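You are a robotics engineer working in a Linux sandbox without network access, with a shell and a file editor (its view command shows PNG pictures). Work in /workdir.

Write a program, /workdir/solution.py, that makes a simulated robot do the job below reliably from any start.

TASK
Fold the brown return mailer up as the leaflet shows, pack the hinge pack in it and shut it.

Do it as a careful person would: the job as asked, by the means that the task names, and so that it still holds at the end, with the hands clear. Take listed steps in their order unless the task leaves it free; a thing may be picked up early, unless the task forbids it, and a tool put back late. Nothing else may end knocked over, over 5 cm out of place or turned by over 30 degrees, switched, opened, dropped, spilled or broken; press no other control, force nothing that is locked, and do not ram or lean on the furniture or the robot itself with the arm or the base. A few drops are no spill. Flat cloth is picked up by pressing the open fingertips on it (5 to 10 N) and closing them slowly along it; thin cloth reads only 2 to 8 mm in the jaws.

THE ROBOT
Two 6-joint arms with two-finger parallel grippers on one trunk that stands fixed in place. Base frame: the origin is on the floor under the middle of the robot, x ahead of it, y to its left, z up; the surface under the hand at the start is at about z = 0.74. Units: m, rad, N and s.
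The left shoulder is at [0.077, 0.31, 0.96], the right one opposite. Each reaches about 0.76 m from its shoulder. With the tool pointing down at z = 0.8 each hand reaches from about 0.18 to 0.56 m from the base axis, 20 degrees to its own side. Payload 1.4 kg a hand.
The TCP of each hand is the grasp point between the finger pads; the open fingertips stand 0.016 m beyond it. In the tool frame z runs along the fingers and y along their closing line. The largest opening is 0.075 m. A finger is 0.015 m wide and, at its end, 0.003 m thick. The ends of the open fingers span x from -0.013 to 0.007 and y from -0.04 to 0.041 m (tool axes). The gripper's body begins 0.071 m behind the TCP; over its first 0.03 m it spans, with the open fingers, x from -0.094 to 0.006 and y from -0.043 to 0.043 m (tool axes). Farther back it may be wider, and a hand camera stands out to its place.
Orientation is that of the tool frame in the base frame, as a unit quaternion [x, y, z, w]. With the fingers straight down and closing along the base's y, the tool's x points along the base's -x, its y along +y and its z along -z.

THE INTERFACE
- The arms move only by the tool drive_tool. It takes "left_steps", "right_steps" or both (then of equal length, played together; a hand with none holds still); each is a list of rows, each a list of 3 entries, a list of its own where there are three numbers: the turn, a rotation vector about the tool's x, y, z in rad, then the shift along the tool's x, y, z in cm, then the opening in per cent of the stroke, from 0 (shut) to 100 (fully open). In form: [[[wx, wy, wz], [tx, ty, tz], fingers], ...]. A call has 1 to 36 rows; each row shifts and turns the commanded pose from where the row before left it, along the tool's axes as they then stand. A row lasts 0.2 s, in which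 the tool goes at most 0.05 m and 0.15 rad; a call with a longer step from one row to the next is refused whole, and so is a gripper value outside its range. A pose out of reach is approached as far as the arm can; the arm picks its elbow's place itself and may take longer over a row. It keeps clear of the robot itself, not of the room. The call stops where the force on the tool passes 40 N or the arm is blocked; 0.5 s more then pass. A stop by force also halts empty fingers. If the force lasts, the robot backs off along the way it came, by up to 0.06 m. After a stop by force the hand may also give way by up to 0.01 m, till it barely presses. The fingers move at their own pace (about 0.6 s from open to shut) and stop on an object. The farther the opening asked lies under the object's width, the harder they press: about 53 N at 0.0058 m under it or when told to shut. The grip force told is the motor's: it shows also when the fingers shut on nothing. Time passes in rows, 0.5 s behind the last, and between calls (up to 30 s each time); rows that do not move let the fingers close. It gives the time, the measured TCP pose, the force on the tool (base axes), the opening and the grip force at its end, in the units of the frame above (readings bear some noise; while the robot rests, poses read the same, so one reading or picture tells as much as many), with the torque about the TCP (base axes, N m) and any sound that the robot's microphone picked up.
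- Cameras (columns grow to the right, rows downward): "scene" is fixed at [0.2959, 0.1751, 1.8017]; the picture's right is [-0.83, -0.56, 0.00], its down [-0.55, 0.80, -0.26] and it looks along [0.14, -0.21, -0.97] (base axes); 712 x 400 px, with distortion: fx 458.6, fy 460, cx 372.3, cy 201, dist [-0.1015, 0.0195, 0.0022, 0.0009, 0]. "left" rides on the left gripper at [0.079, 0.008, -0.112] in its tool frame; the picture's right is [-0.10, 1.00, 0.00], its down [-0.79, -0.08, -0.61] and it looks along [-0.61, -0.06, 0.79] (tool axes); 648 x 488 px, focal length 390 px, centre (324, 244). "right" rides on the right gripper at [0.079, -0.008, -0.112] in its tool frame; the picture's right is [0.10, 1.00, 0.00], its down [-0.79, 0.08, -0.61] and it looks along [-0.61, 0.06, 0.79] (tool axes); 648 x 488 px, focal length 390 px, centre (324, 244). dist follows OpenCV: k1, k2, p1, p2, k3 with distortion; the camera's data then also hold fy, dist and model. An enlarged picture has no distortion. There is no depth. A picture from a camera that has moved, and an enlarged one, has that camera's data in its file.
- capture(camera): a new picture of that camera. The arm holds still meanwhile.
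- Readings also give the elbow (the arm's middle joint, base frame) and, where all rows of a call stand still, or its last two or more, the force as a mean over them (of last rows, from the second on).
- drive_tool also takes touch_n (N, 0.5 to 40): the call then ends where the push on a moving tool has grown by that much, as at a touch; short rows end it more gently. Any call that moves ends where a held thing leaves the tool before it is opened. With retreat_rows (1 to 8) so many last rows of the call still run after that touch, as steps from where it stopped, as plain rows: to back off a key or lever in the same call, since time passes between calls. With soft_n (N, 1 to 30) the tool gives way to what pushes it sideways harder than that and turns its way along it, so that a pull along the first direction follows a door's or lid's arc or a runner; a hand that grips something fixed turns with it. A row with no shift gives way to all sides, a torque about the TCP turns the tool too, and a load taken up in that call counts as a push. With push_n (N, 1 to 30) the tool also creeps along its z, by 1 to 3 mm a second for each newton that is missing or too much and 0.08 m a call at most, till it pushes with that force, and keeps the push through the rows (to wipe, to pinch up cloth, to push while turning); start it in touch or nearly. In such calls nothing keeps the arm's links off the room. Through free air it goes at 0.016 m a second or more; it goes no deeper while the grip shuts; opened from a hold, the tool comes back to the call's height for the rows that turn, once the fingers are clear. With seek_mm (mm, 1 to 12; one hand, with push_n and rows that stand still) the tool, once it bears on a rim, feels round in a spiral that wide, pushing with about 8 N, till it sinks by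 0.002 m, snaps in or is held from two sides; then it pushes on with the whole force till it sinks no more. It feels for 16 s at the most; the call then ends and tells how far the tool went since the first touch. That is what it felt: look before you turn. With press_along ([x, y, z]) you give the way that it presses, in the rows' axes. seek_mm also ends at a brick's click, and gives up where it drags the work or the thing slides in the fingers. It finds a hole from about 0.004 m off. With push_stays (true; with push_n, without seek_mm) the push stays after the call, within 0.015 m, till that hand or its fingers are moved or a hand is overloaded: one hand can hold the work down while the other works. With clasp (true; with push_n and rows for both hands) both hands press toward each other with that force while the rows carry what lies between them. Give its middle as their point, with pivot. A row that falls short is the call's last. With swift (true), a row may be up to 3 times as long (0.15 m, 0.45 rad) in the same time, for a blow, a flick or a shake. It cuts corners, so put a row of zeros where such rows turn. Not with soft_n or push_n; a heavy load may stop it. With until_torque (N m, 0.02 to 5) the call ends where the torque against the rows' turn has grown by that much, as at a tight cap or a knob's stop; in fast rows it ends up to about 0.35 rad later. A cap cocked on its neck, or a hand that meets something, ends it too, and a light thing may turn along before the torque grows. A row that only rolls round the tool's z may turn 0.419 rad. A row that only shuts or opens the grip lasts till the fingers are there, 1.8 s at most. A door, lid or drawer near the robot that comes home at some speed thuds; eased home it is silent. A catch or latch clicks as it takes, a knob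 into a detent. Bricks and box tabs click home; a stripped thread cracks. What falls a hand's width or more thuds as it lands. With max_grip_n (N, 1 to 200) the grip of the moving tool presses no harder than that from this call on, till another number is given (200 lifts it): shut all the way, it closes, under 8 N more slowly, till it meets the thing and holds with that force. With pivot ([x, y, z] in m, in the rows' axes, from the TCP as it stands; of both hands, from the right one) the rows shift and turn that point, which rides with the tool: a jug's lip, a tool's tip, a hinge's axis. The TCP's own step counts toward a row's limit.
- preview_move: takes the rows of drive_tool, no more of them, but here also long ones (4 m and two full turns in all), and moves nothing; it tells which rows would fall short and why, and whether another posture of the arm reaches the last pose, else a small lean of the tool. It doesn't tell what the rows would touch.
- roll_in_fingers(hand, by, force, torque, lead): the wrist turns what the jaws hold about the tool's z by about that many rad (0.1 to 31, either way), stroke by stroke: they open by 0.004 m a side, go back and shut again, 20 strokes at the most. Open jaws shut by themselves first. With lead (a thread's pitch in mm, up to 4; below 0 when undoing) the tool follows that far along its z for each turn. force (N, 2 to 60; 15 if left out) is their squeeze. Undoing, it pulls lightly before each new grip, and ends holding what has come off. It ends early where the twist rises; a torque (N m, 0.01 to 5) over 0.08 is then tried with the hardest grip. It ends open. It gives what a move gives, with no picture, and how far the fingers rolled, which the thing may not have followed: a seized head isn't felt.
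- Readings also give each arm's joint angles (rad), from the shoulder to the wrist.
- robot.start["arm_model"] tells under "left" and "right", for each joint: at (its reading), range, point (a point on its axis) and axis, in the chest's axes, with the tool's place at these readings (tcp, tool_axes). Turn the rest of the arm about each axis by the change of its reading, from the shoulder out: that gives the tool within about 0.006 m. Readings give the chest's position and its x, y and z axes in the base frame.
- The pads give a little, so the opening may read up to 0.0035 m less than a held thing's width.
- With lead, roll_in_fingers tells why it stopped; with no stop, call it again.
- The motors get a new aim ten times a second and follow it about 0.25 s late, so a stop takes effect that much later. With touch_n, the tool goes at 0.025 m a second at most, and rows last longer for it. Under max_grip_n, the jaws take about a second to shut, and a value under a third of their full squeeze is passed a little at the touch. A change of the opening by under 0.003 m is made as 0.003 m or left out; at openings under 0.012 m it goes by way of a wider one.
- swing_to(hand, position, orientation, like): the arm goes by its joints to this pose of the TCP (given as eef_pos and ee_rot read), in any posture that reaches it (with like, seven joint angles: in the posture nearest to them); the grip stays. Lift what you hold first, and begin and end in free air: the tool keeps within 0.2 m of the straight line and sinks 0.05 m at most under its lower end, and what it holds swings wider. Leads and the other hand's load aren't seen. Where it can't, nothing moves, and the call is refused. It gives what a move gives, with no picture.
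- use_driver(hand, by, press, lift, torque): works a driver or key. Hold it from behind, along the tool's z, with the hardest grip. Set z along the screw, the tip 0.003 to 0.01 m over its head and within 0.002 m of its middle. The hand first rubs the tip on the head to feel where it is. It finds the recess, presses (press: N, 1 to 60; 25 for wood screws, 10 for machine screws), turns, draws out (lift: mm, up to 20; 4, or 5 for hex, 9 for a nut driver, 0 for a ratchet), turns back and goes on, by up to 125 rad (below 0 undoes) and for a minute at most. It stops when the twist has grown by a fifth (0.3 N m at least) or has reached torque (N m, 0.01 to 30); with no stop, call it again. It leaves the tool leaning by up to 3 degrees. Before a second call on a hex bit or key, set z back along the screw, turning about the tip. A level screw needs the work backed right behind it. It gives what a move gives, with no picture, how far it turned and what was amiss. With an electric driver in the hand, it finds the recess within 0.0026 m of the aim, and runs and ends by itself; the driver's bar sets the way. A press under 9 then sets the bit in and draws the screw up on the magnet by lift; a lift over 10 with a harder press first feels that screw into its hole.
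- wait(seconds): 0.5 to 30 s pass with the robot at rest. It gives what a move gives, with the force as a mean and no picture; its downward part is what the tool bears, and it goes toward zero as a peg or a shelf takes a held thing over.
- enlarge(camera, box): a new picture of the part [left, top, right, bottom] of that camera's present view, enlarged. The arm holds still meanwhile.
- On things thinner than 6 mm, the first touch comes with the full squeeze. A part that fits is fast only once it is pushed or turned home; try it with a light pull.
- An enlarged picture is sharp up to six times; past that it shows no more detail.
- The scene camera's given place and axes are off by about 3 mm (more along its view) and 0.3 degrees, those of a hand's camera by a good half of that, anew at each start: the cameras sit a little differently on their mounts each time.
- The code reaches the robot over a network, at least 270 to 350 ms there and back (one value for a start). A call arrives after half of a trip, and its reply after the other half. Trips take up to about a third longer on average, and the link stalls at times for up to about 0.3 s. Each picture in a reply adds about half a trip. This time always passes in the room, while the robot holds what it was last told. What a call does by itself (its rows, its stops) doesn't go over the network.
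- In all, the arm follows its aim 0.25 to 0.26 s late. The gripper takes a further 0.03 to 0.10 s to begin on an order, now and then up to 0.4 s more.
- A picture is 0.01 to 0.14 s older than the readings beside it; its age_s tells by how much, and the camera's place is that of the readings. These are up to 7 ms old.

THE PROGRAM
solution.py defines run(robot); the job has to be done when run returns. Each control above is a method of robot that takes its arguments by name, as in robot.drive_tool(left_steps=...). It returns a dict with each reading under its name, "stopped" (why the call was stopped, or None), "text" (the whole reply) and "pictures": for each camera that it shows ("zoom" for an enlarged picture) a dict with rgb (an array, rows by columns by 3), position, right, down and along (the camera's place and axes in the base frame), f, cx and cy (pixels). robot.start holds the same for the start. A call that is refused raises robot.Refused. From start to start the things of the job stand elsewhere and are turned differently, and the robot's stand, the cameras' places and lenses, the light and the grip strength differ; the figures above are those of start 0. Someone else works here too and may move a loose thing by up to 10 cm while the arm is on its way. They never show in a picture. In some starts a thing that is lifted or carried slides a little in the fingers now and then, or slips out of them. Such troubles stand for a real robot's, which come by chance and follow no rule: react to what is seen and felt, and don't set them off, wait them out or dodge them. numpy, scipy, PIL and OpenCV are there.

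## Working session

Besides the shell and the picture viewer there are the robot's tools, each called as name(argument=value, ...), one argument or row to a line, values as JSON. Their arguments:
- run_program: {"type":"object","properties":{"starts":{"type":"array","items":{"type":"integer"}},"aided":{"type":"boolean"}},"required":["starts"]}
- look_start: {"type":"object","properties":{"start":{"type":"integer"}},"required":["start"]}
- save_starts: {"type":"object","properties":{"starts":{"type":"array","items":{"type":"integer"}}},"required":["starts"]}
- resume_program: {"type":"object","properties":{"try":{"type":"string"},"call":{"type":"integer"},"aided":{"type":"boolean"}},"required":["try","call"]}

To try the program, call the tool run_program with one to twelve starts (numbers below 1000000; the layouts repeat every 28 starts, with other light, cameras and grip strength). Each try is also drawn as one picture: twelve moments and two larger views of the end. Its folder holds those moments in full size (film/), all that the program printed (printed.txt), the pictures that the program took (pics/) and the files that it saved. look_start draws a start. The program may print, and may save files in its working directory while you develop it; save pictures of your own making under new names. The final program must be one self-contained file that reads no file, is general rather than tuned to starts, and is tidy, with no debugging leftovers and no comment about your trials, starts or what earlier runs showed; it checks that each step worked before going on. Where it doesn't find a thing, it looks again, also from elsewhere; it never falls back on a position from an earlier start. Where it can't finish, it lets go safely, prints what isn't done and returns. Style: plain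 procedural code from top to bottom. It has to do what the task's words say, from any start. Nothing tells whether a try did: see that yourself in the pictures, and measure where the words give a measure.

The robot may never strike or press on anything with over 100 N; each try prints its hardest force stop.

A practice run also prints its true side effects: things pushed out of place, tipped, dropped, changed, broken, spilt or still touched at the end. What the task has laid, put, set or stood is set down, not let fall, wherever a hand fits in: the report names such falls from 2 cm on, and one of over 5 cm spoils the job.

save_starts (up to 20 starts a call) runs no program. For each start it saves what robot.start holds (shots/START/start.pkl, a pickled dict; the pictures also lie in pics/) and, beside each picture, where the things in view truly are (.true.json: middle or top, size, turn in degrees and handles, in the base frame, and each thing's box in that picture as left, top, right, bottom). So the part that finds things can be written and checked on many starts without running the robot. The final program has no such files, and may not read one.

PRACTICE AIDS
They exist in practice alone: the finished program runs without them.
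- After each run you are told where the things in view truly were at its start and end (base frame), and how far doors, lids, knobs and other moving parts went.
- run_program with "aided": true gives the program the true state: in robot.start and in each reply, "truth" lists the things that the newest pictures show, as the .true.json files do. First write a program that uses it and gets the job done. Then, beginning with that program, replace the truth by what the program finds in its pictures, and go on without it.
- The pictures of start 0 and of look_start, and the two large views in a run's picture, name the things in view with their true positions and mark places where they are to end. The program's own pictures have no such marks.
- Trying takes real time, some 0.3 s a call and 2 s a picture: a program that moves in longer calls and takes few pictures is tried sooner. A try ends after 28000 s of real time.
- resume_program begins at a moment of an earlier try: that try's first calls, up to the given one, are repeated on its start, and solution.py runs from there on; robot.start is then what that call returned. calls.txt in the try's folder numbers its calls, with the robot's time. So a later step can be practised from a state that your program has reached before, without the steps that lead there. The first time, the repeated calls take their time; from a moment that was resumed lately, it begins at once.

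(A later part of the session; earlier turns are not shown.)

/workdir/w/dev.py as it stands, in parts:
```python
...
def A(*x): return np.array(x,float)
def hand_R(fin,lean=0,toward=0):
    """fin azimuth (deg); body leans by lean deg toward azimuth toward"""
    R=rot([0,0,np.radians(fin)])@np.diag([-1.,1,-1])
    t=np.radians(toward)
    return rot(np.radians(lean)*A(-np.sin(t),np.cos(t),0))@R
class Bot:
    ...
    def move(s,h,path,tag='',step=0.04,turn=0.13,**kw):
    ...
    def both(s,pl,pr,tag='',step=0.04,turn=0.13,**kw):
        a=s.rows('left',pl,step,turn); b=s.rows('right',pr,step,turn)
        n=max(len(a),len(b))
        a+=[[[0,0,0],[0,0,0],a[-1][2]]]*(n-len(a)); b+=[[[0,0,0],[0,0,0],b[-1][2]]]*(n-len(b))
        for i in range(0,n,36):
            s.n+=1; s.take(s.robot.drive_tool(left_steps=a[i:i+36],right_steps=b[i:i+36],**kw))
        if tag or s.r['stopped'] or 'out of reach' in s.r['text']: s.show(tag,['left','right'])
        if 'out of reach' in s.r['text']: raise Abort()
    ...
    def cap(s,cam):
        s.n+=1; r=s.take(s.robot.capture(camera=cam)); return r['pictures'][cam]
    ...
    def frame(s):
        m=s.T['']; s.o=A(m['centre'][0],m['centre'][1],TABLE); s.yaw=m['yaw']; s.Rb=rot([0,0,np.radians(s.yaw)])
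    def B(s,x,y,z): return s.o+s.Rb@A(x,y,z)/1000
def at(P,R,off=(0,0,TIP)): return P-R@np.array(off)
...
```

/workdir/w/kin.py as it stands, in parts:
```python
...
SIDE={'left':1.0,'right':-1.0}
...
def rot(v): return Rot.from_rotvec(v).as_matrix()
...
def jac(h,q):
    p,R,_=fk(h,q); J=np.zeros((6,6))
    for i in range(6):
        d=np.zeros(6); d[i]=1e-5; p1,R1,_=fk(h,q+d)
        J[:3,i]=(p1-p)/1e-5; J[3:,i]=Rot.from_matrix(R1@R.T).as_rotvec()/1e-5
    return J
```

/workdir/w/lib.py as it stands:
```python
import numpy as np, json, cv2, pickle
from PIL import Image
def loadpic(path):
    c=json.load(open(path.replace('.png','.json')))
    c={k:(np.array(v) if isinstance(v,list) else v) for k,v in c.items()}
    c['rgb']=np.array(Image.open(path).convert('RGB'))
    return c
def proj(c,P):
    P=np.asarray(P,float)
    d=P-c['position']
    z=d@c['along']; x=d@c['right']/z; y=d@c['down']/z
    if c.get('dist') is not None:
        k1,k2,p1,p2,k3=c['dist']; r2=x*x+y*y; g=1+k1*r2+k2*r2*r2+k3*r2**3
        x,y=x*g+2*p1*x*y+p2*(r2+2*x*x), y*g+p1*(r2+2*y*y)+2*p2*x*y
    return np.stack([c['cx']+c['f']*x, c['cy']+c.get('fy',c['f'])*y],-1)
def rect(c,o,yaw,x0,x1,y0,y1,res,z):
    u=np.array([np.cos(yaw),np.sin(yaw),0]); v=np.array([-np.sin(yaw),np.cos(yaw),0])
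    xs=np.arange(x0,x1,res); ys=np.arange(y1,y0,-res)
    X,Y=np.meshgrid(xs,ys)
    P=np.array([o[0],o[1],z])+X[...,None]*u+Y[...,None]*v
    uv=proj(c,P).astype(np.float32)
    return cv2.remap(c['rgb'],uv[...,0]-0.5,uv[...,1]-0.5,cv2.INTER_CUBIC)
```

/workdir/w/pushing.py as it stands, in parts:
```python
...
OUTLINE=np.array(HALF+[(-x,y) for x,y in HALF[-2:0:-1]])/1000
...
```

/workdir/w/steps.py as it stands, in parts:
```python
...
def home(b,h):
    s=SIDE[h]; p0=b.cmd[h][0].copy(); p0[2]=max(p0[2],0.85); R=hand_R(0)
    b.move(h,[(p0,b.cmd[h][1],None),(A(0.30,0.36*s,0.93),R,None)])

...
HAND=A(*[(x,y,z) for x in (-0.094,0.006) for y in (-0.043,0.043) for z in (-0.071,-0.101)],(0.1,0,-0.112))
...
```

View /workdir/w/sheet12.png

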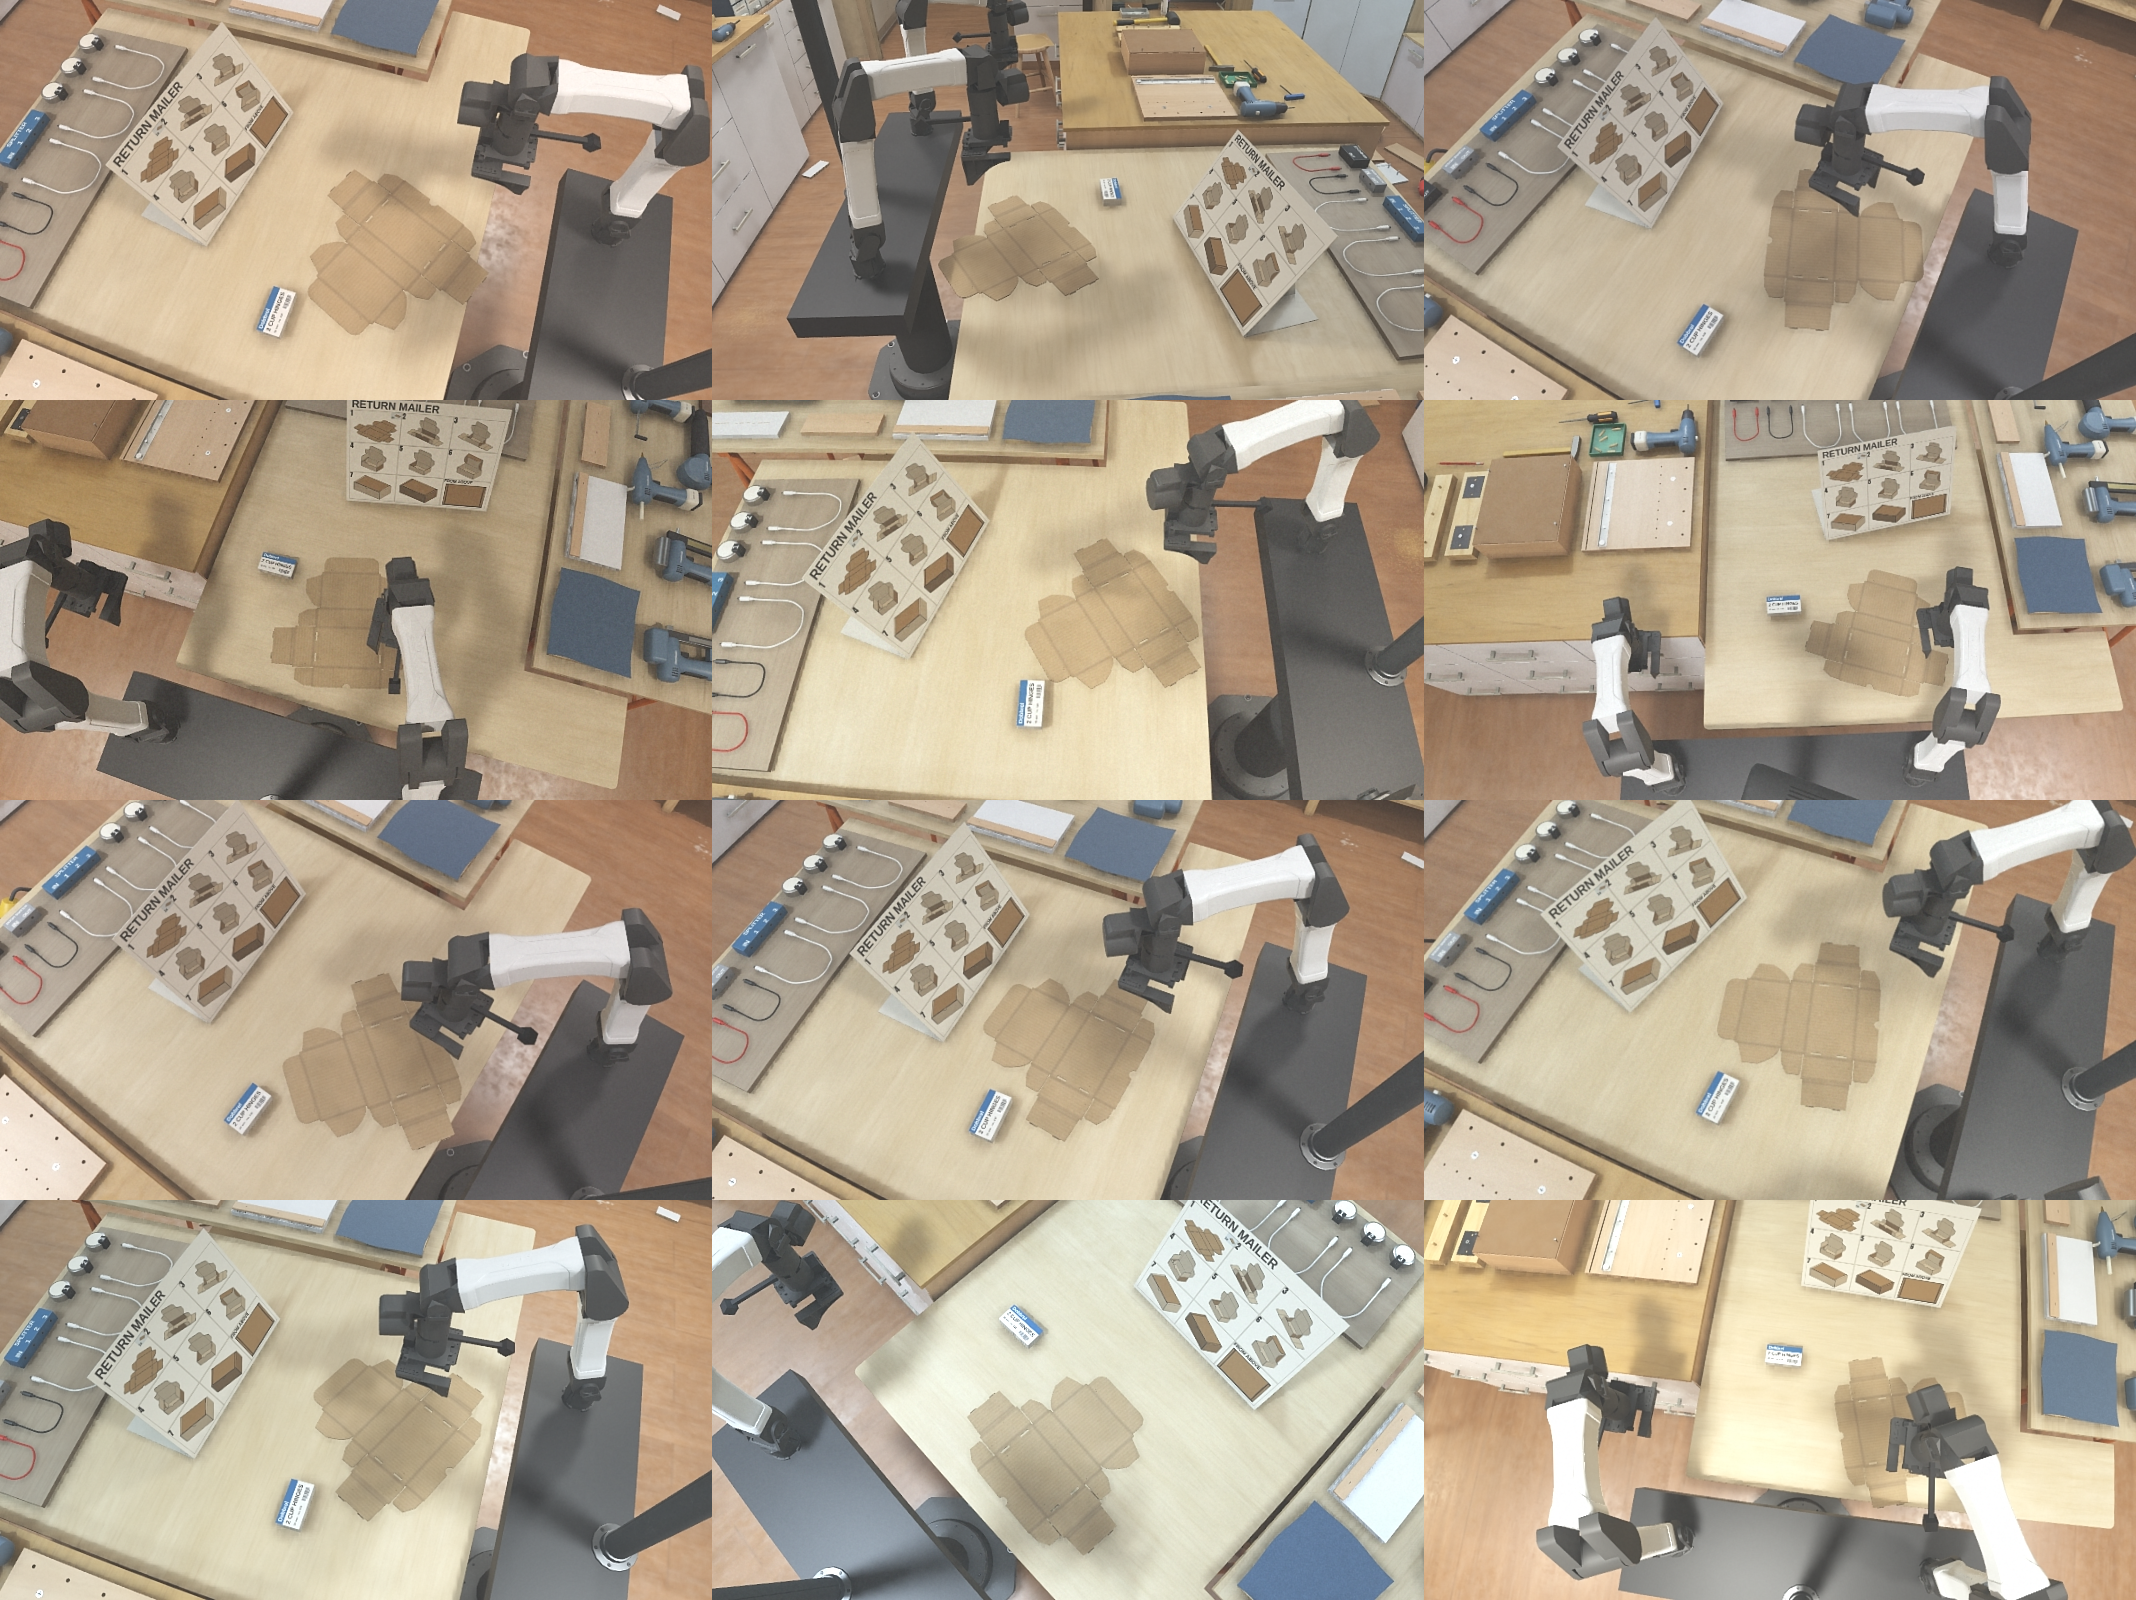

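```bash
cd /workdir; cat > solution.py <<'E'
import sys; sys.path.insert(0,'/workdir/w')
from steps import *
def run(robot):
    b=Bot(robot); R=hand_R(0); b.both(*[[(A(0.30,0.36*SIDE[h],0.93),R,100)] for h in SIDE]); b.cap('scene'); b.frame()
    rng=np.random.default_rng(1); D=[]
    for h in SIDE:
        s=SIDE[h]; n=0; L=[]
        while n<16:
            R=hand_R(rng.uniform(-150,150),rng.uniform(0,60),s*rng.uniform(60,220)); P=b.B(rng.uniform(-120,120),rng.uniform(-80,120),rng.uniform(50,130))
            p=at(P,R); q,m=ik(h,p,R); cam=p+R@A(0.079,0,-0.112); al=R@A(-0.61,0,0.79)
            if m<0.2 or al[2]>-0.45 or (p+HAND@R.T)[:,0].min()<0.2 or (p+HAND@R.T)[:,2].min()<0.8: continue
            hit=cam-al*(cam[2]-TABLE)/al[2]
            if np.linalg.norm(hit-b.B(0,40,0))>0.11: continue
            L.append((q[5],p,R)); n+=1
        for _,p,R in sorted(L,key=lambda x:x[0]):
            q0=ik(h,*b.cmd[h])[0]; q1=ik(h,p,R)[0]
            path=[fk(h,q0+(q1-q0)*t)[:2]+(100,) for t in (0.25,0.5,0.75,1)]
            try: b.move(h,path)
            except Abort: continue
            c=b.cap(h); D.append((h,c,{k:v for k,v in b.r.items() if k not in('pictures','text')},b.cmd[h],b.T['']))
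        home(b,h)
    pickle.dump(D,open('cal.pkl','wb'))
E
```

```text
(no output)
```

run_program(
  starts=[24,52],
  aided=true,
)

```text
start 24: the program ran to its end; ended at 100 s after 68 calls; force stops 0; side effects: none; picture: runs/033_start24/film.png
truly, at the start (base frame, m): brown return mailer middle [0.449, -0.07, 0.741], turned 175.0 degrees; hinge pack middle [0.574, 0.25, 0.753], turned -89.0 degrees; brown return mailer inside top [0.448, -0.074, 0.743], turned 175.0 degrees; brown return mailer right back ear middle [0.328, -0.138, 0.741], turned to 0.0 degrees (shut 90.0, open 0.0); brown return mailer right lid wing middle [0.333, -0.221, 0.741], turned to 0.0 degrees (shut 90.0, open 0.0); brown return mailer right wall top middle [0.3, -0.056, 0.741], turned to 0.0 degrees (shut 90.0, open 0.0); brown return mailer right outer wall middle [0.329, -0.059, 0.741], turned to -0.0 degrees (shut 90.0, open 0.0); brown return mailer right inner wall middle [0.27, -0.053, 0.741], turned to 0.0 degrees (shut 90.0, open 0.0); brown return mailer back wall middle [0.441, -0.151, 0.741], turned to -0.0 degrees (shut 90.0, open 0.0); brown return mailer lid middle [0.434, -0.229, 0.741], turned to -0.0 degrees (shut 90.0, open 0.0); brown return mailer right front ear middle [0.343, 0.019, 0.741], turned to -0.0 degrees (shut 90.0, open 0.0); brown return mailer tuck flap middle [0.427, -0.304, 0.741], turned to -0.0 degrees (shut 90.0, open 0.0); brown return mailer front wall middle [0.456, 0.01, 0.741], turned to 0.0 degrees (shut 90.0, open 0.0); brown return mailer left lid wing middle [0.534, -0.24, 0.741], turned to 0.0 degrees (shut 90.0, open 0.0); brown return mailer left back ear middle [0.554, -0.16, 0.741], turned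 to 0.0 degrees (shut 90.0, open 0.0); brown return mailer left outer wall middle [0.568, -0.082, 0.741], turned to -0.0 degrees (shut 90.0, open 0.0)
truly, at the end (base frame, m): brown return mailer middle [0.449, -0.07, 0.741], turned 175.0 degrees; hinge pack middle [0.574, 0.25, 0.753], turned -89.0 degrees; brown return mailer inside top [0.448, -0.074, 0.743], turned 175.0 degrees; brown return mailer tuck flap middle [0.427, -0.304, 0.741], turned to -0.0 degrees (shut 90.0, open 0.0); brown return mailer right lid wing middle [0.333, -0.221, 0.741], turned to 0.0 degrees (shut 90.0, open 0.0); brown return mailer lid middle [0.434, -0.229, 0.741], turned to -0.0 degrees (shut 90.0, open 0.0); brown return mailer right back ear middle [0.328, -0.138, 0.741], turned to 0.0 degrees (shut 90.0, open 0.0); brown return mailer back wall middle [0.441, -0.151, 0.741], turned to -0.0 degrees (shut 90.0, open 0.0); brown return mailer left lid wing middle [0.534, -0.24, 0.741], turned to 0.0 degrees (shut 90.0, open 0.0); brown return mailer right outer wall middle [0.329, -0.059, 0.741], turned to -0.0 degrees (shut 90.0, open 0.0); brown return mailer right wall top middle [0.3, -0.056, 0.741], turned to 0.0 degrees (shut 90.0, open 0.0); brown return mailer right inner wall middle [0.27, -0.053, 0.741], turned to 0.0 degrees (shut 90.0, open 0.0); brown return mailer left back ear middle [0.554, -0.16, 0.741], turned to 0.0 degrees (shut 90.0, open 0.0); brown return mailer right front ear middle [0.343, 0.019, 0.741], turned to -0.0 degrees (shut 90.0, open 0.0); seat cover middle [0.612, -0.619, 0.798], its own corners [[0.482, -0.736, 0.799], [0.73, -0.741, 0.799], [0.737, -0.509, 0.799], [0.489, -0.504, 0.799]], 100% lying open; brown return mailer front wall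 middle [0.456, 0.01, 0.741], turned to 0.0 degrees (shut 90.0, open 0.0)
truly, parts that move: brown return mailer right back ear turns from 90 (shut) to 0 (open) degrees: 0 at the start, 0 to 0 on the way, 0 at the end; brown return mailer right lid wing turns from 90 (shut) to 0 (open) degrees: 0 at the start, 0 to 0 on the way, 0 at the end; brown return mailer right wall top turns from 90 (shut) to 0 (open) degrees: 0 at the start, 0 to 0 on the way, 0 at the end; brown return mailer right outer wall turns from 90 (shut) to 0 (open) degrees: -0 at the start, -0 to -0 on the way, -0 at the end; brown return mailer right inner wall turns from 90 (shut) to 0 (open) degrees: 0 at the start, 0 to 0 on the way, 0 at the end; brown return mailer back wall turns from 90 (shut) to 0 (open) degrees: -0 at the start, -0 to -0 on the way, -0 at the end; brown return mailer lid turns from 90 (shut) to 0 (open) degrees: -0 at the start, -0 to -0 on the way, -0 at the end; brown return mailer right front ear turns from 90 (shut) to 0 (open) degrees: -0 at the start, -0 to -0 on the way, -0 at the end

start 52: the program ran to its end; ended at 103 s after 68 calls; force stops 0; side effects: none; picture: runs/033_start52/film.png
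truly, at the start (base frame, m): brown return mailer middle [0.449, -0.07, 0.741], turned 175.0 degrees; hinge pack middle [0.574, 0.25, 0.753], turned -89.0 degrees; brown return mailer inside top [0.448, -0.074, 0.743], turned 175.0 degrees; brown return mailer right back ear middle [0.328, -0.138, 0.741], turned to 0.0 degrees (shut 90.0, open 0.0); brown return mailer right lid wing middle [0.333, -0.221, 0.741], turned to 0.0 degrees (shut 90.0, open 0.0); brown return mailer back wall middle [0.441, -0.151, 0.741], turned to -0.0 degrees (shut 90.0, open 0.0); brown return mailer lid middle [0.434, -0.229, 0.741], turned to -0.0 degrees (shut 90.0, open 0.0); brown return mailer right outer wall middle [0.329, -0.059, 0.741], turned to -0.0 degrees (shut 90.0, open 0.0); brown return mailer right wall top middle [0.3, -0.056, 0.741], turned to 0.0 degrees (shut 90.0, open 0.0); brown return mailer right inner wall middle [0.27, -0.053, 0.741], turned to 0.0 degrees (shut 90.0, open 0.0); brown return mailer tuck flap middle [0.427, -0.304, 0.741], turned to -0.0 degrees (shut 90.0, open 0.0); brown return mailer right front ear middle [0.343, 0.019, 0.741], turned to -0.0 degrees (shut 90.0, open 0.0); brown return mailer left lid wing middle [0.534, -0.24, 0.741], turned to 0.0 degrees (shut 90.0, open 0.0); brown return mailer left back ear middle [0.554, -0.16, 0.741], turned to 0.0 degrees (shut 90.0, open 0.0); brown return mailer front wall middle [0.456, 0.01, 0.741], turned to 0.0 degrees (shut 90.0, open 0.0); brown return mailer left outer wall middle [0.568, -0.082, 0.741], turned to -0.0 degrees (shut 90.0, open 0.0)
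truly, at the end (base frame, m): brown return mailer middle [0.449, -0.07, 0.741], turned 175.0 degrees; hinge pack middle [0.574, 0.25, 0.753], turned -89.0 degrees; brown return mailer inside top [0.448, -0.074, 0.743], turned 175.0 degrees; brown return mailer tuck flap middle [0.427, -0.304, 0.741], turned to -0.0 degrees (shut 90.0, open 0.0); brown return mailer right lid wing middle [0.333, -0.221, 0.741], turned to 0.0 degrees (shut 90.0, open 0.0); brown return mailer lid middle [0.434, -0.229, 0.741], turned to -0.0 degrees (shut 90.0, open 0.0); brown return mailer right back ear middle [0.328, -0.138, 0.741], turned to 0.0 degrees (shut 90.0, open 0.0); brown return mailer back wall middle [0.441, -0.151, 0.741], turned to -0.0 degrees (shut 90.0, open 0.0); brown return mailer left lid wing middle [0.534, -0.24, 0.741], turned to 0.0 degrees (shut 90.0, open 0.0); brown return mailer right outer wall middle [0.329, -0.059, 0.741], turned to -0.0 degrees (shut 90.0, open 0.0); brown return mailer right wall top middle [0.3, -0.056, 0.741], turned to 0.0 degrees (shut 90.0, open 0.0); brown return mailer right inner wall middle [0.27, -0.053, 0.741], turned to 0.0 degrees (shut 90.0, open 0.0); brown return mailer left back ear middle [0.554, -0.16, 0.741], turned to 0.0 degrees (shut 90.0, open 0.0); brown return mailer right front ear middle [0.343, 0.019, 0.741], turned to -0.0 degrees (shut 90.0, open 0.0); brown return mailer front wall middle [0.456, 0.01, 0.741], turned to 0.0 degrees (shut 90.0, open 0.0); seat cover middle [0.612, -0.619, 0.798], its own corners [[0.482, -0.736, 0.799], [0.73, -0.741, 0.799], [0.737, -0.509, 0.799], [0.489, -0.504, 0.799]], 100% lying open
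truly, parts that move: brown return mailer right back ear turns from 90 (shut) to 0 (open) degrees: 0 at the start, 0 to 0 on the way, 0 at the end; brown return mailer right lid wing turns from 90 (shut) to 0 (open) degrees: 0 at the start, 0 to 0 on the way, 0 at the end; brown return mailer back wall turns from 90 (shut) to 0 (open) degrees: -0 at the start, -0 to -0 on the way, -0 at the end; brown return mailer lid turns from 90 (shut) to 0 (open) degrees: -0 at the start, -0 to -0 on the way, -0 at the end; brown return mailer right outer wall turns from 90 (shut) to 0 (open) degrees: -0 at the start, -0 to -0 on the way, -0 at the end; brown return mailer right wall top turns from 90 (shut) to 0 (open) degrees: 0 at the start, 0 to 0 on the way, 0 at the end; brown return mailer right inner wall turns from 90 (shut) to 0 (open) degrees: 0 at the start, 0 to 0 on the way, 0 at the end; brown return mailer tuck flap turns from 90 (shut) to 0 (open) degrees: -0 at the start, -0 to -0 on the way, -0 at the end
```

```bash
cd /workdir/w; cat > model.py <<'E'
import numpy as np
from kin import rot
# name: parent, hinge point, hinge axis, outline (mm, flat blank)
def build():
    P={'base':(None,None,None,[(-93,-54),(93,-54),(93,54),(-93,54)]),
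     'front':('base',(0,-54),(-1,0),[(-90.5,-54),(-90.5,-107),(-11,-107),(-8,-99),(0,-96),(8,-99),(11,-107),(90.5,-107),(90.5,-54)]),
     'back':('base',(0,54),(1,0),[(-90.5,54),(90.5,54),(90.5,107),(-90.5,107)]),
     'lid':('back',(0,107.1),(1,0),[(-83,107),(83,107),(83,212),(-83,212)]),
     'flap':('lid',(0,211.5),(1,0),[(-78,212),(78,212),(78,239),(72,254),(56,260.6),(-56,260.6),(-72,254),(-78,239)])}
    for s,n in ((1,'R'),(-1,'L')):
        m=lambda pts:[(s*x,y) for x,y in pts][::s]
        ear=[(90.5,57),(138,57),(140.5,60),(140.5,88),(116,103),(90.5,105)]
        P['fear'+n]=('front',(90*s,0),(0,-s),m([(x,-y) for x,y in ear][::-1]))
        P['bear'+n]=('back',(90*s,0),(0,-s),m(ear))
        P['outer'+n]=('base',(93.3*s,0),(0,-s),m([(93.3,-55.8),(146.3,-55.8),(146.3,55.8),(93.3,55.8)]))
        P['top'+n]=('outer'+n,(146.3*s,0),(0,-s),m([(146.3,-51.5),(153.3,-51.3),(153.3,51.3),(146.3,51.5)]))
        P['inner'+n]=('top'+n,(153.3*s,0),(0,-s),m([(153.3,-51.3),(205.2,-48.6),(205.2,48.6),(153.3,51.3)]))
        P['wing'+n]=('lid',(82*s,0),(0,-s),m([(83,110.5),(96,114),(108,124),(119,139),(127,153.5),(127,191),(83,206)]))
    return P
PANELS=build(); MID=0.0014
def frames(ang):
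    F={}
    for n,(par,c,ax,_) in PANELS.items():
        if par is None: F[n]=(np.eye(3),np.zeros(3)); continue
        Q=rot(np.array([*ax,0.])*np.radians(ang.get(n,0))); c=np.array([c[0]/1000,c[1]/1000,MID]); R,t=F[par]
        F[n]=(R@Q,R@(c-Q@c)+t)
    return F
def polys(o,Rb,ang,z=MID):
    F=frames(ang)
    return {n:o+(np.array([(x/1000,y/1000,z) for x,y in PANELS[n][3]])@F[n][0].T+F[n][1])@Rb.T for n in PANELS}
E
cat > t.py <<'E'
import pickle,cv2,numpy as np
from lib import *; from model import *
from PIL import Image
D=pickle.load(open('/workdir/runs/033_start24/cal.pkl','rb')); ims=[]
for h,c,r,cmd,T in D[1::6]:
    o=np.array([*T['centre'][:2],0.74]); Rb=rot([0,0,np.radians(T['yaw'])]); im=c['rgb'].copy()
    for n,P in polys(o,Rb,{},0.0028).items():
        if ((P-c['position'])@c['along']).min()>0.01: cv2.polylines(im,[(proj(c,P)*16).astype(np.int32)],True,(0,255,0),1,cv2.LINE_AA,4)
    ims.append(im)
Image.fromarray(np.vstack([np.hstack(ims[:3]),np.hstack(ims[3:6])])).resize((1500,753)).save('m.png'); print(T, list(c.keys()))
E
python3 t.py
```

```text
{'name': 'brown return mailer', 'centre': [0.449, -0.07, 0.741], 'size': [0.186, 0.108, 0.003], 'yaw': 175.0, 'tilt': 0, 'foot_top_z': [0.74, 0.743]} ['position', 'right', 'down', 'along', 'f', 'cx', 'cy', 'age_s', 'rgb']
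```

View /workdir/w/m.png

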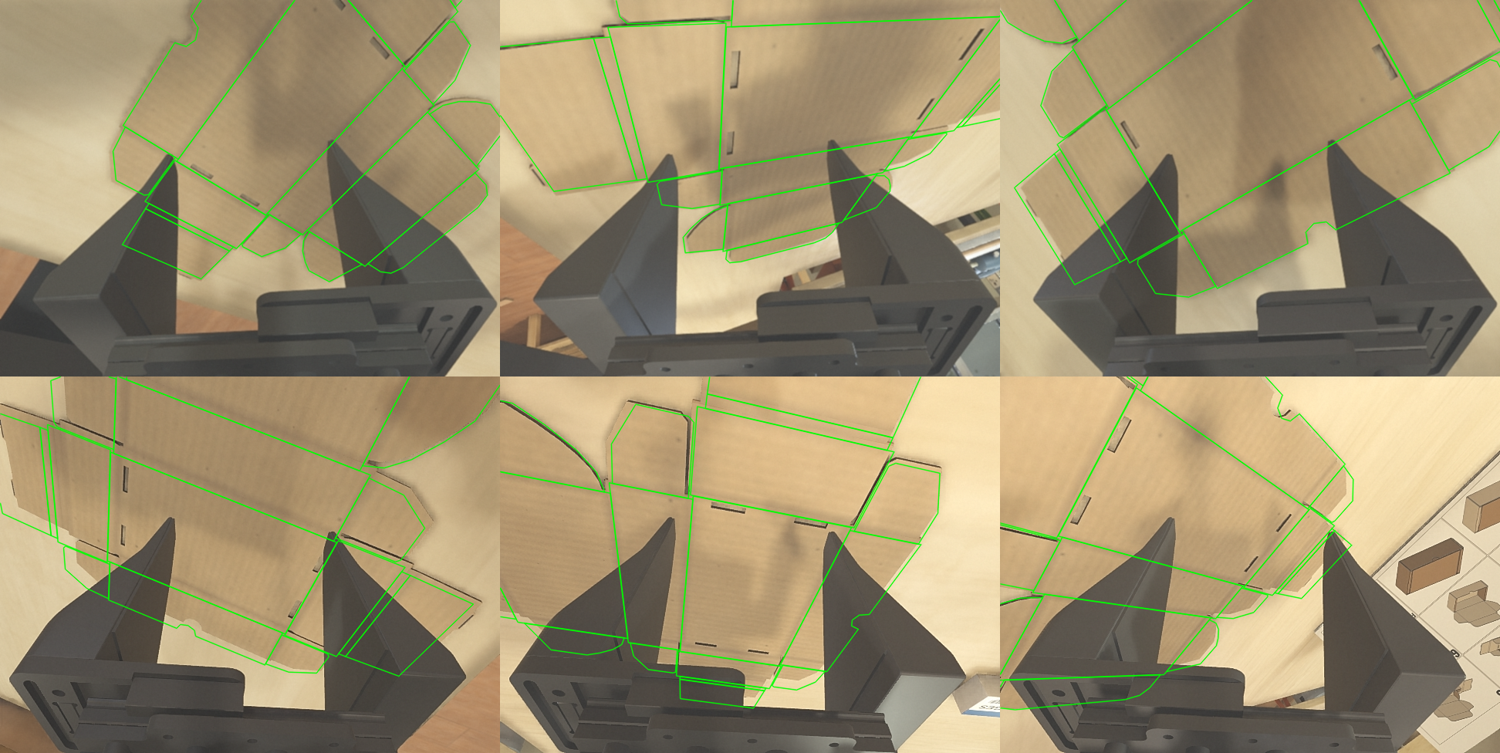

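```bash
cd /workdir/w; cat > calfit.py <<'E'
import pickle,cv2,numpy as np,sys
from lib import *; from model import *; from kin import *
from pushing import OUTLINE
from scipy.optimize import least_squares
from scipy.ndimage import map_coordinates
def samples(poly,step=0.005):
    P=[];N=[]
    for a,b in zip(poly,np.roll(poly,-1,0)):
        L=np.linalg.norm(b-a)
        if L<0.008: continue
        d=(b-a)/L; n=max(1,int((L-0.004)/step))
        for t in (np.arange(n)+0.5)/n: P.append(a+d*(0.002+t*(L-0.004))); N.append([d[1],-d[0]])
    return np.array(P),np.array(N)
SP,SN=samples(OUTLINE)
def moved(c,x,C):
    Q=rot(x[3:]); d=dict(c); d['position']=C+Q@(c['position']-C)+x[:3]
    for k in ('right','down','along'): d[k]=Q@c[k]
    return d
def chroma(rgb):
    f=cv2.GaussianBlur(rgb.astype(np.float32),(0,0),1.0)+1; lin=f**2.2
    k=np.log(f[...,0]/f[...,2]); return k,f.sum(2)/3
def fit(c,o,Rb,C):
    k,g=chroma(c['rgb']); x=np.zeros(6)
    N=np.c_[SN,0*SN[:,0]]@Rb.T; P=o+np.c_[SP,0*SP[:,0]]@Rb.T
    P[:,2]+=np.where(((c['position']-P)*N).sum(1)>0,0.0002,0.0028)
    for rng in (30,20,12,6,4):
        d=moved(c,x,C); u=proj(d,P); t=proj(d,P+np.cross([0,0,1],N)*1e-3)-u; t/=np.linalg.norm(t,axis=1)[:,None]
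        n=np.c_[t[:,1],-t[:,0]]; n*=np.sign(((proj(d,P+N*1e-3)-u)*n).sum(1))[:,None]
        s=np.arange(-rng-4,rng+4.1,0.5); U=u[:,None]+s[None,:,None]*n[:,None]
        pr=map_coordinates(k,[U[...,1]-.5,U[...,0]-.5],order=1,cval=np.nan); gg=map_coordinates(g,[U[...,1]-.5,U[...,0]-.5],order=1,cval=0)
        e=(pr[:,4:-12]+pr[:,:-16]-pr[:,12:-4]-pr[:,16:])/2; e=np.nan_to_num(e); e[(pr[:,12:-4]<0.2)|(pr[:,16:]<0.2)|(pr[:,:-16]<0.3)]=0
        e2=np.nan_to_num(pr[:,6:-10]-pr[:,10:-6]); sc=np.where(e>0.03,e+e2,0)
        j=sc.argmax(1); ok=(sc.max(1)>0.08)&((P-d['position'])@d['along']>0.02); M=u+s[8:-8][j][:,None]*n
        f=lambda x:np.r_[((proj(moved(c,x,C),P[ok])-M[ok])*n[ok]).sum(1),x[:3]/0.02,x[3:]/0.1]
        r=least_squares(f,x,loss='cauchy',f_scale=max(0.7,rng/6),x_scale=[.01]*3+[.05]*3); x=r.x
    J=r.jac; return x,np.sqrt(np.diag(np.linalg.inv(J.T@J))),ok.sum(),np.median(np.abs(r.fun))
if __name__=='__main__':
  for st in (24,52):
    D=pickle.load(open(f'/workdir/runs/033_start{st}/cal.pkl','rb')); out=[]
    for h,c,r,cmd,T in D:
        o=np.array([*T['centre'][:2],0.74]); Rb=rot([0,0,np.radians(T['yaw'])]); p=np.array(r[h+'_eef_pos']); R=Rot.from_quat(r[h+'_ee_rot']).as_matrix()
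        x,sd,n,res=fit(c,o,Rb,p); out.append((h,p,R,np.array(r[h+'_joint angles'])[[0,1,3,4,5,6]],x,sd,n,res,cmd))
        if st==24: print(h[0],np.round(x[:3]*1000).astype(int),np.round(np.degrees(x[3:]),1),'sd %.1f %.1f'%(sd[:3].max()*1000,np.degrees(sd[3:].max())),n,round(res,2))
    pickle.dump(out,open(f'cal{st}.pkl','wb'))
E
python3 calfit.py
```

```text
l [-1 -1 -3] [-0.4 -1.1 -0.4] sd 1.1 0.2 126 0.39
l [-3 -2 -4] [-0.4 -0.9 -0.4] sd 0.9 0.2 115 0.4
l [-2 -2 -5] [-0.5 -1.  -0.3] sd 0.7 0.2 117 0.41
l [-2 -3 -3] [-0.3 -1.4 -0.9] sd 0.5 0.1 89 0.19
l [-1  0 -3] [ 0.4 -0.6 -0.5] sd 0.8 0.3 88 0.29
l [-2 -2 -3] [-0.4 -1.4 -0.7] sd 0.9 0.2 124 0.42
l [-3 -1 -2] [ 0.5 -1.2 -0.4] sd 0.6 0.1 145 0.34
l [-3 -2 -3] [-0.1 -1.4 -0.8] sd 0.6 0.1 119 0.35
l [-2 -3 -5] [-0.3 -1.  -0.9] sd 0.7 0.2 89 0.46
l [-2 -1 -5] [ 0.4 -0.6 -0.5] sd 0.5 0.1 148 0.46
l [-2 -1 -6] [-0.1 -0.8 -1.2] sd 0.7 0.1 105 0.45
l [-4  0 -2] [-0.6 -2.5 -0.4] sd 0.5 0.1 116 0.42
l [-1  2 -5] [-1.1 -2.  -0.3] sd 0.7 0.3 97 0.09
l [-2  2 -4] [-0.7 -2.2 -0.6] sd 1.4 0.4 82 0.1
l [-1  0 -5] [-0.2 -1.5 -0.8] sd 0.4 0.1 134 0.41
l [-2  0 -2] [ 0.1 -1.8 -0.8] sd 1.0 0.3 92 0.09
r [-2  2  3] [ 1.1 -2.3 -0.3] sd 1.7 0.5 61 0.11
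r [-2  4  2] [ 0.8 -2.3 -0.3] sd 1.6 0.4 86 0.08
r [-3  4  6] [ 0.9 -2.   0. ] sd 1.5 0.6 67 0.42
r [-1  3  3] [ 0.5 -2.4 -0.5] sd 0.4 0.1 122 0.41
r [1 4 1] [-0.2 -2.3 -0.4] sd 0.6 0.2 96 0.05
r [ 1  1 -1] [-1.1 -2.1 -0.3] sd 1.0 0.2 91 0.04
r [-4  2  0] [ 1.8 -2.4  0.1] sd 0.7 0.2 111 0.04
r [-1  3  0] [ 0.2 -2.3 -0.4] sd 1.5 0.4 88 0.3
r [-1  0  2] [-0.8 -1.6 -0.7] sd 0.5 0.1 130 0.06
r [-1  2 -1] [-0.1 -2.5 -0.8] sd 0.3 0.1 85 0.13
r [-2  3 -2] [-0.5 -2.1 -0.4] sd 2.9 0.6 67 0.09
r [-1  1  0] [-1.3 -1.3 -0.5] sd 0.7 0.2 79 0.27
r [0 0 2] [-1.  -1.5 -0.9] sd 0.5 0.1 95 0.38
r [-1  2  1] [-0.5 -2.1 -0.8] sd 0.4 0.1 120 0.41
r [0 1 1] [-1.1 -1.7 -0.5] sd 0.6 0.1 76 0.43
r [-1  2  3] [ 0.2 -1.6 -1. ] sd 0.8 0.1 110 0.3
```

```bash
cd /workdir/w; cat > t.py <<'E'
import pickle,numpy as np
from kin import *
np.set_printoptions(linewidth=200,suppress=True)
for st in (24,52):
  D=pickle.load(open(f'cal{st}.pkl','rb'))
  for h in SIDE:
    d=[x for x in D if x[0]==h]; X=np.array([x[4] for x in d])
    print(st,h,'mean',np.round(X[:,:3].mean(0)*1000,1),np.round(np.degrees(X[:,3:].mean(0)),1),'sd',np.round(X[:,:3].std(0)*1000,1),np.round(np.degrees(X[:,3:].std(0)),1))
    W=np.r_[[1000]*3,[57.3/0.3]*3]
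    for name in ('off','off+cam','off+cam+grav'):
        Aa=[];pr=[]
        for _,p,R,q,x,sd,n,res,cmd in d:
            J=jac(h,q); cols=[J]; pr=[0.03]*6
            if 'cam' in name: cols.append(np.r_[R,np.zeros((3,3))]); cols.append(np.r_[np.cross(R.T,R@-np.array([.079,0,-.112])).T,R]); pr+=[0.002]*3+[0.003]*3
            if 'grav' in name:
                com=R@np.array([-0.03,0,-0.11]); tau=J.T@np.r_[[0,0,-1],np.cross(com,[0,0,-1])]
                cols.append(J*tau); pr+=[0.3]*6
            Aa.append(np.hstack(cols)*W[:,None])
        M=np.vstack(Aa); y=(X*W).ravel(); s=np.linalg.lstsq(np.vstack([M,np.diag(1/np.array(pr))]),np.r_[y,np.zeros(len(pr))],rcond=None)[0]
        r=(y-M@s).reshape(-1,6); print('  ',name,np.round(r.std(0)*[1,1,1,.3,.3,.3],2),'q',np.round(np.degrees(s[:6]),1),np.round(s[12:],2) if 'grav' in name else '')
E
python3 t.py
```

```text
24 left mean [-2.1 -0.9 -3.7] [-0.2 -1.3 -0.6] sd [0.8 1.4 1.1] [0.4 0.5 0.3]
   off [1.23 1.85 0.9  0.37 0.35 0.25] q [ 0.4 -0.5  1.9 -2.3  0.4 -0.7] 
   off+cam [0.94 1.68 0.86 0.35 0.28 0.23] q [ 0.3 -0.7  2.2 -2.4  0.5 -0.7] 
   off+cam+grav [0.86 1.51 0.91 0.41 0.23 0.23] q [ 0.3  0.1  0.6 -2.4  0.5 -0.7] [-0.   -0.03  0.12 -0.18 -0.    0.06]
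24 right mean [-1.1  2.1  1.2] [-0.1 -2.  -0.5] sd [1.3 1.5 1.9] [0.9 0.4 0.3]
   off [0.82 1.3  1.72 0.2  0.28 0.17] q [ 0.7 -1.1  1.7 -2.3  1.2  1.1] 
   off+cam [1.16 0.9  1.3  0.13 0.21 0.15] q [ 0.7 -0.7  1.6 -2.4  1.1  1. ] 
   off+cam+grav [0.96 0.87 0.99 0.16 0.22 0.15] q [ 0.7 -2.1  1.5 -2.4  1.2  1.1] [-0.    0.05  0.02  0.01  0.08 -0.07]
52 left mean [-2.  -1.2 -3.2] [-0.2 -1.4 -0.4] sd [0.8 1.8 1.4] [0.4 0.4 0.2]
   off [1.46 2.08 1.12 0.46 0.28 0.22] q [ 0.4 -0.5  1.8 -2.3  0.5 -0.5] 
   off+cam [1.01 1.56 1.08 0.42 0.27 0.21] q [ 0.3 -0.8  2.2 -2.4  0.5 -0.5] 
   off+cam+grav [0.89 1.37 1.09 0.47 0.24 0.21] q [ 0.4 -0.1  0.5 -2.4  0.5 -0.5] [ 0.   -0.03  0.13 -0.16 -0.   -0.02]
52 right mean [1.2 2.4 0.8] [ 0.5 -1.6 -0.4] sd [2.4 3.4 2.6] [1.2 0.6 0.5]
   off [1.84 2.86 2.18 1.01 0.69 0.49] q [ 0.4 -0.7  1.  -2.   0.6  0.8] 
   off+cam [1.55 2.45 2.32 0.96 0.66 0.49] q [ 0.4 -0.7  1.1 -2.   0.6  0.8] 
   off+cam+grav [1.51 2.48 2.32 0.95 0.64 0.49] q [ 0.4 -1.1  0.6 -2.   0.6  0.8] [ 0.    0.01  0.05 -0.04  0.06 -0.06]
```

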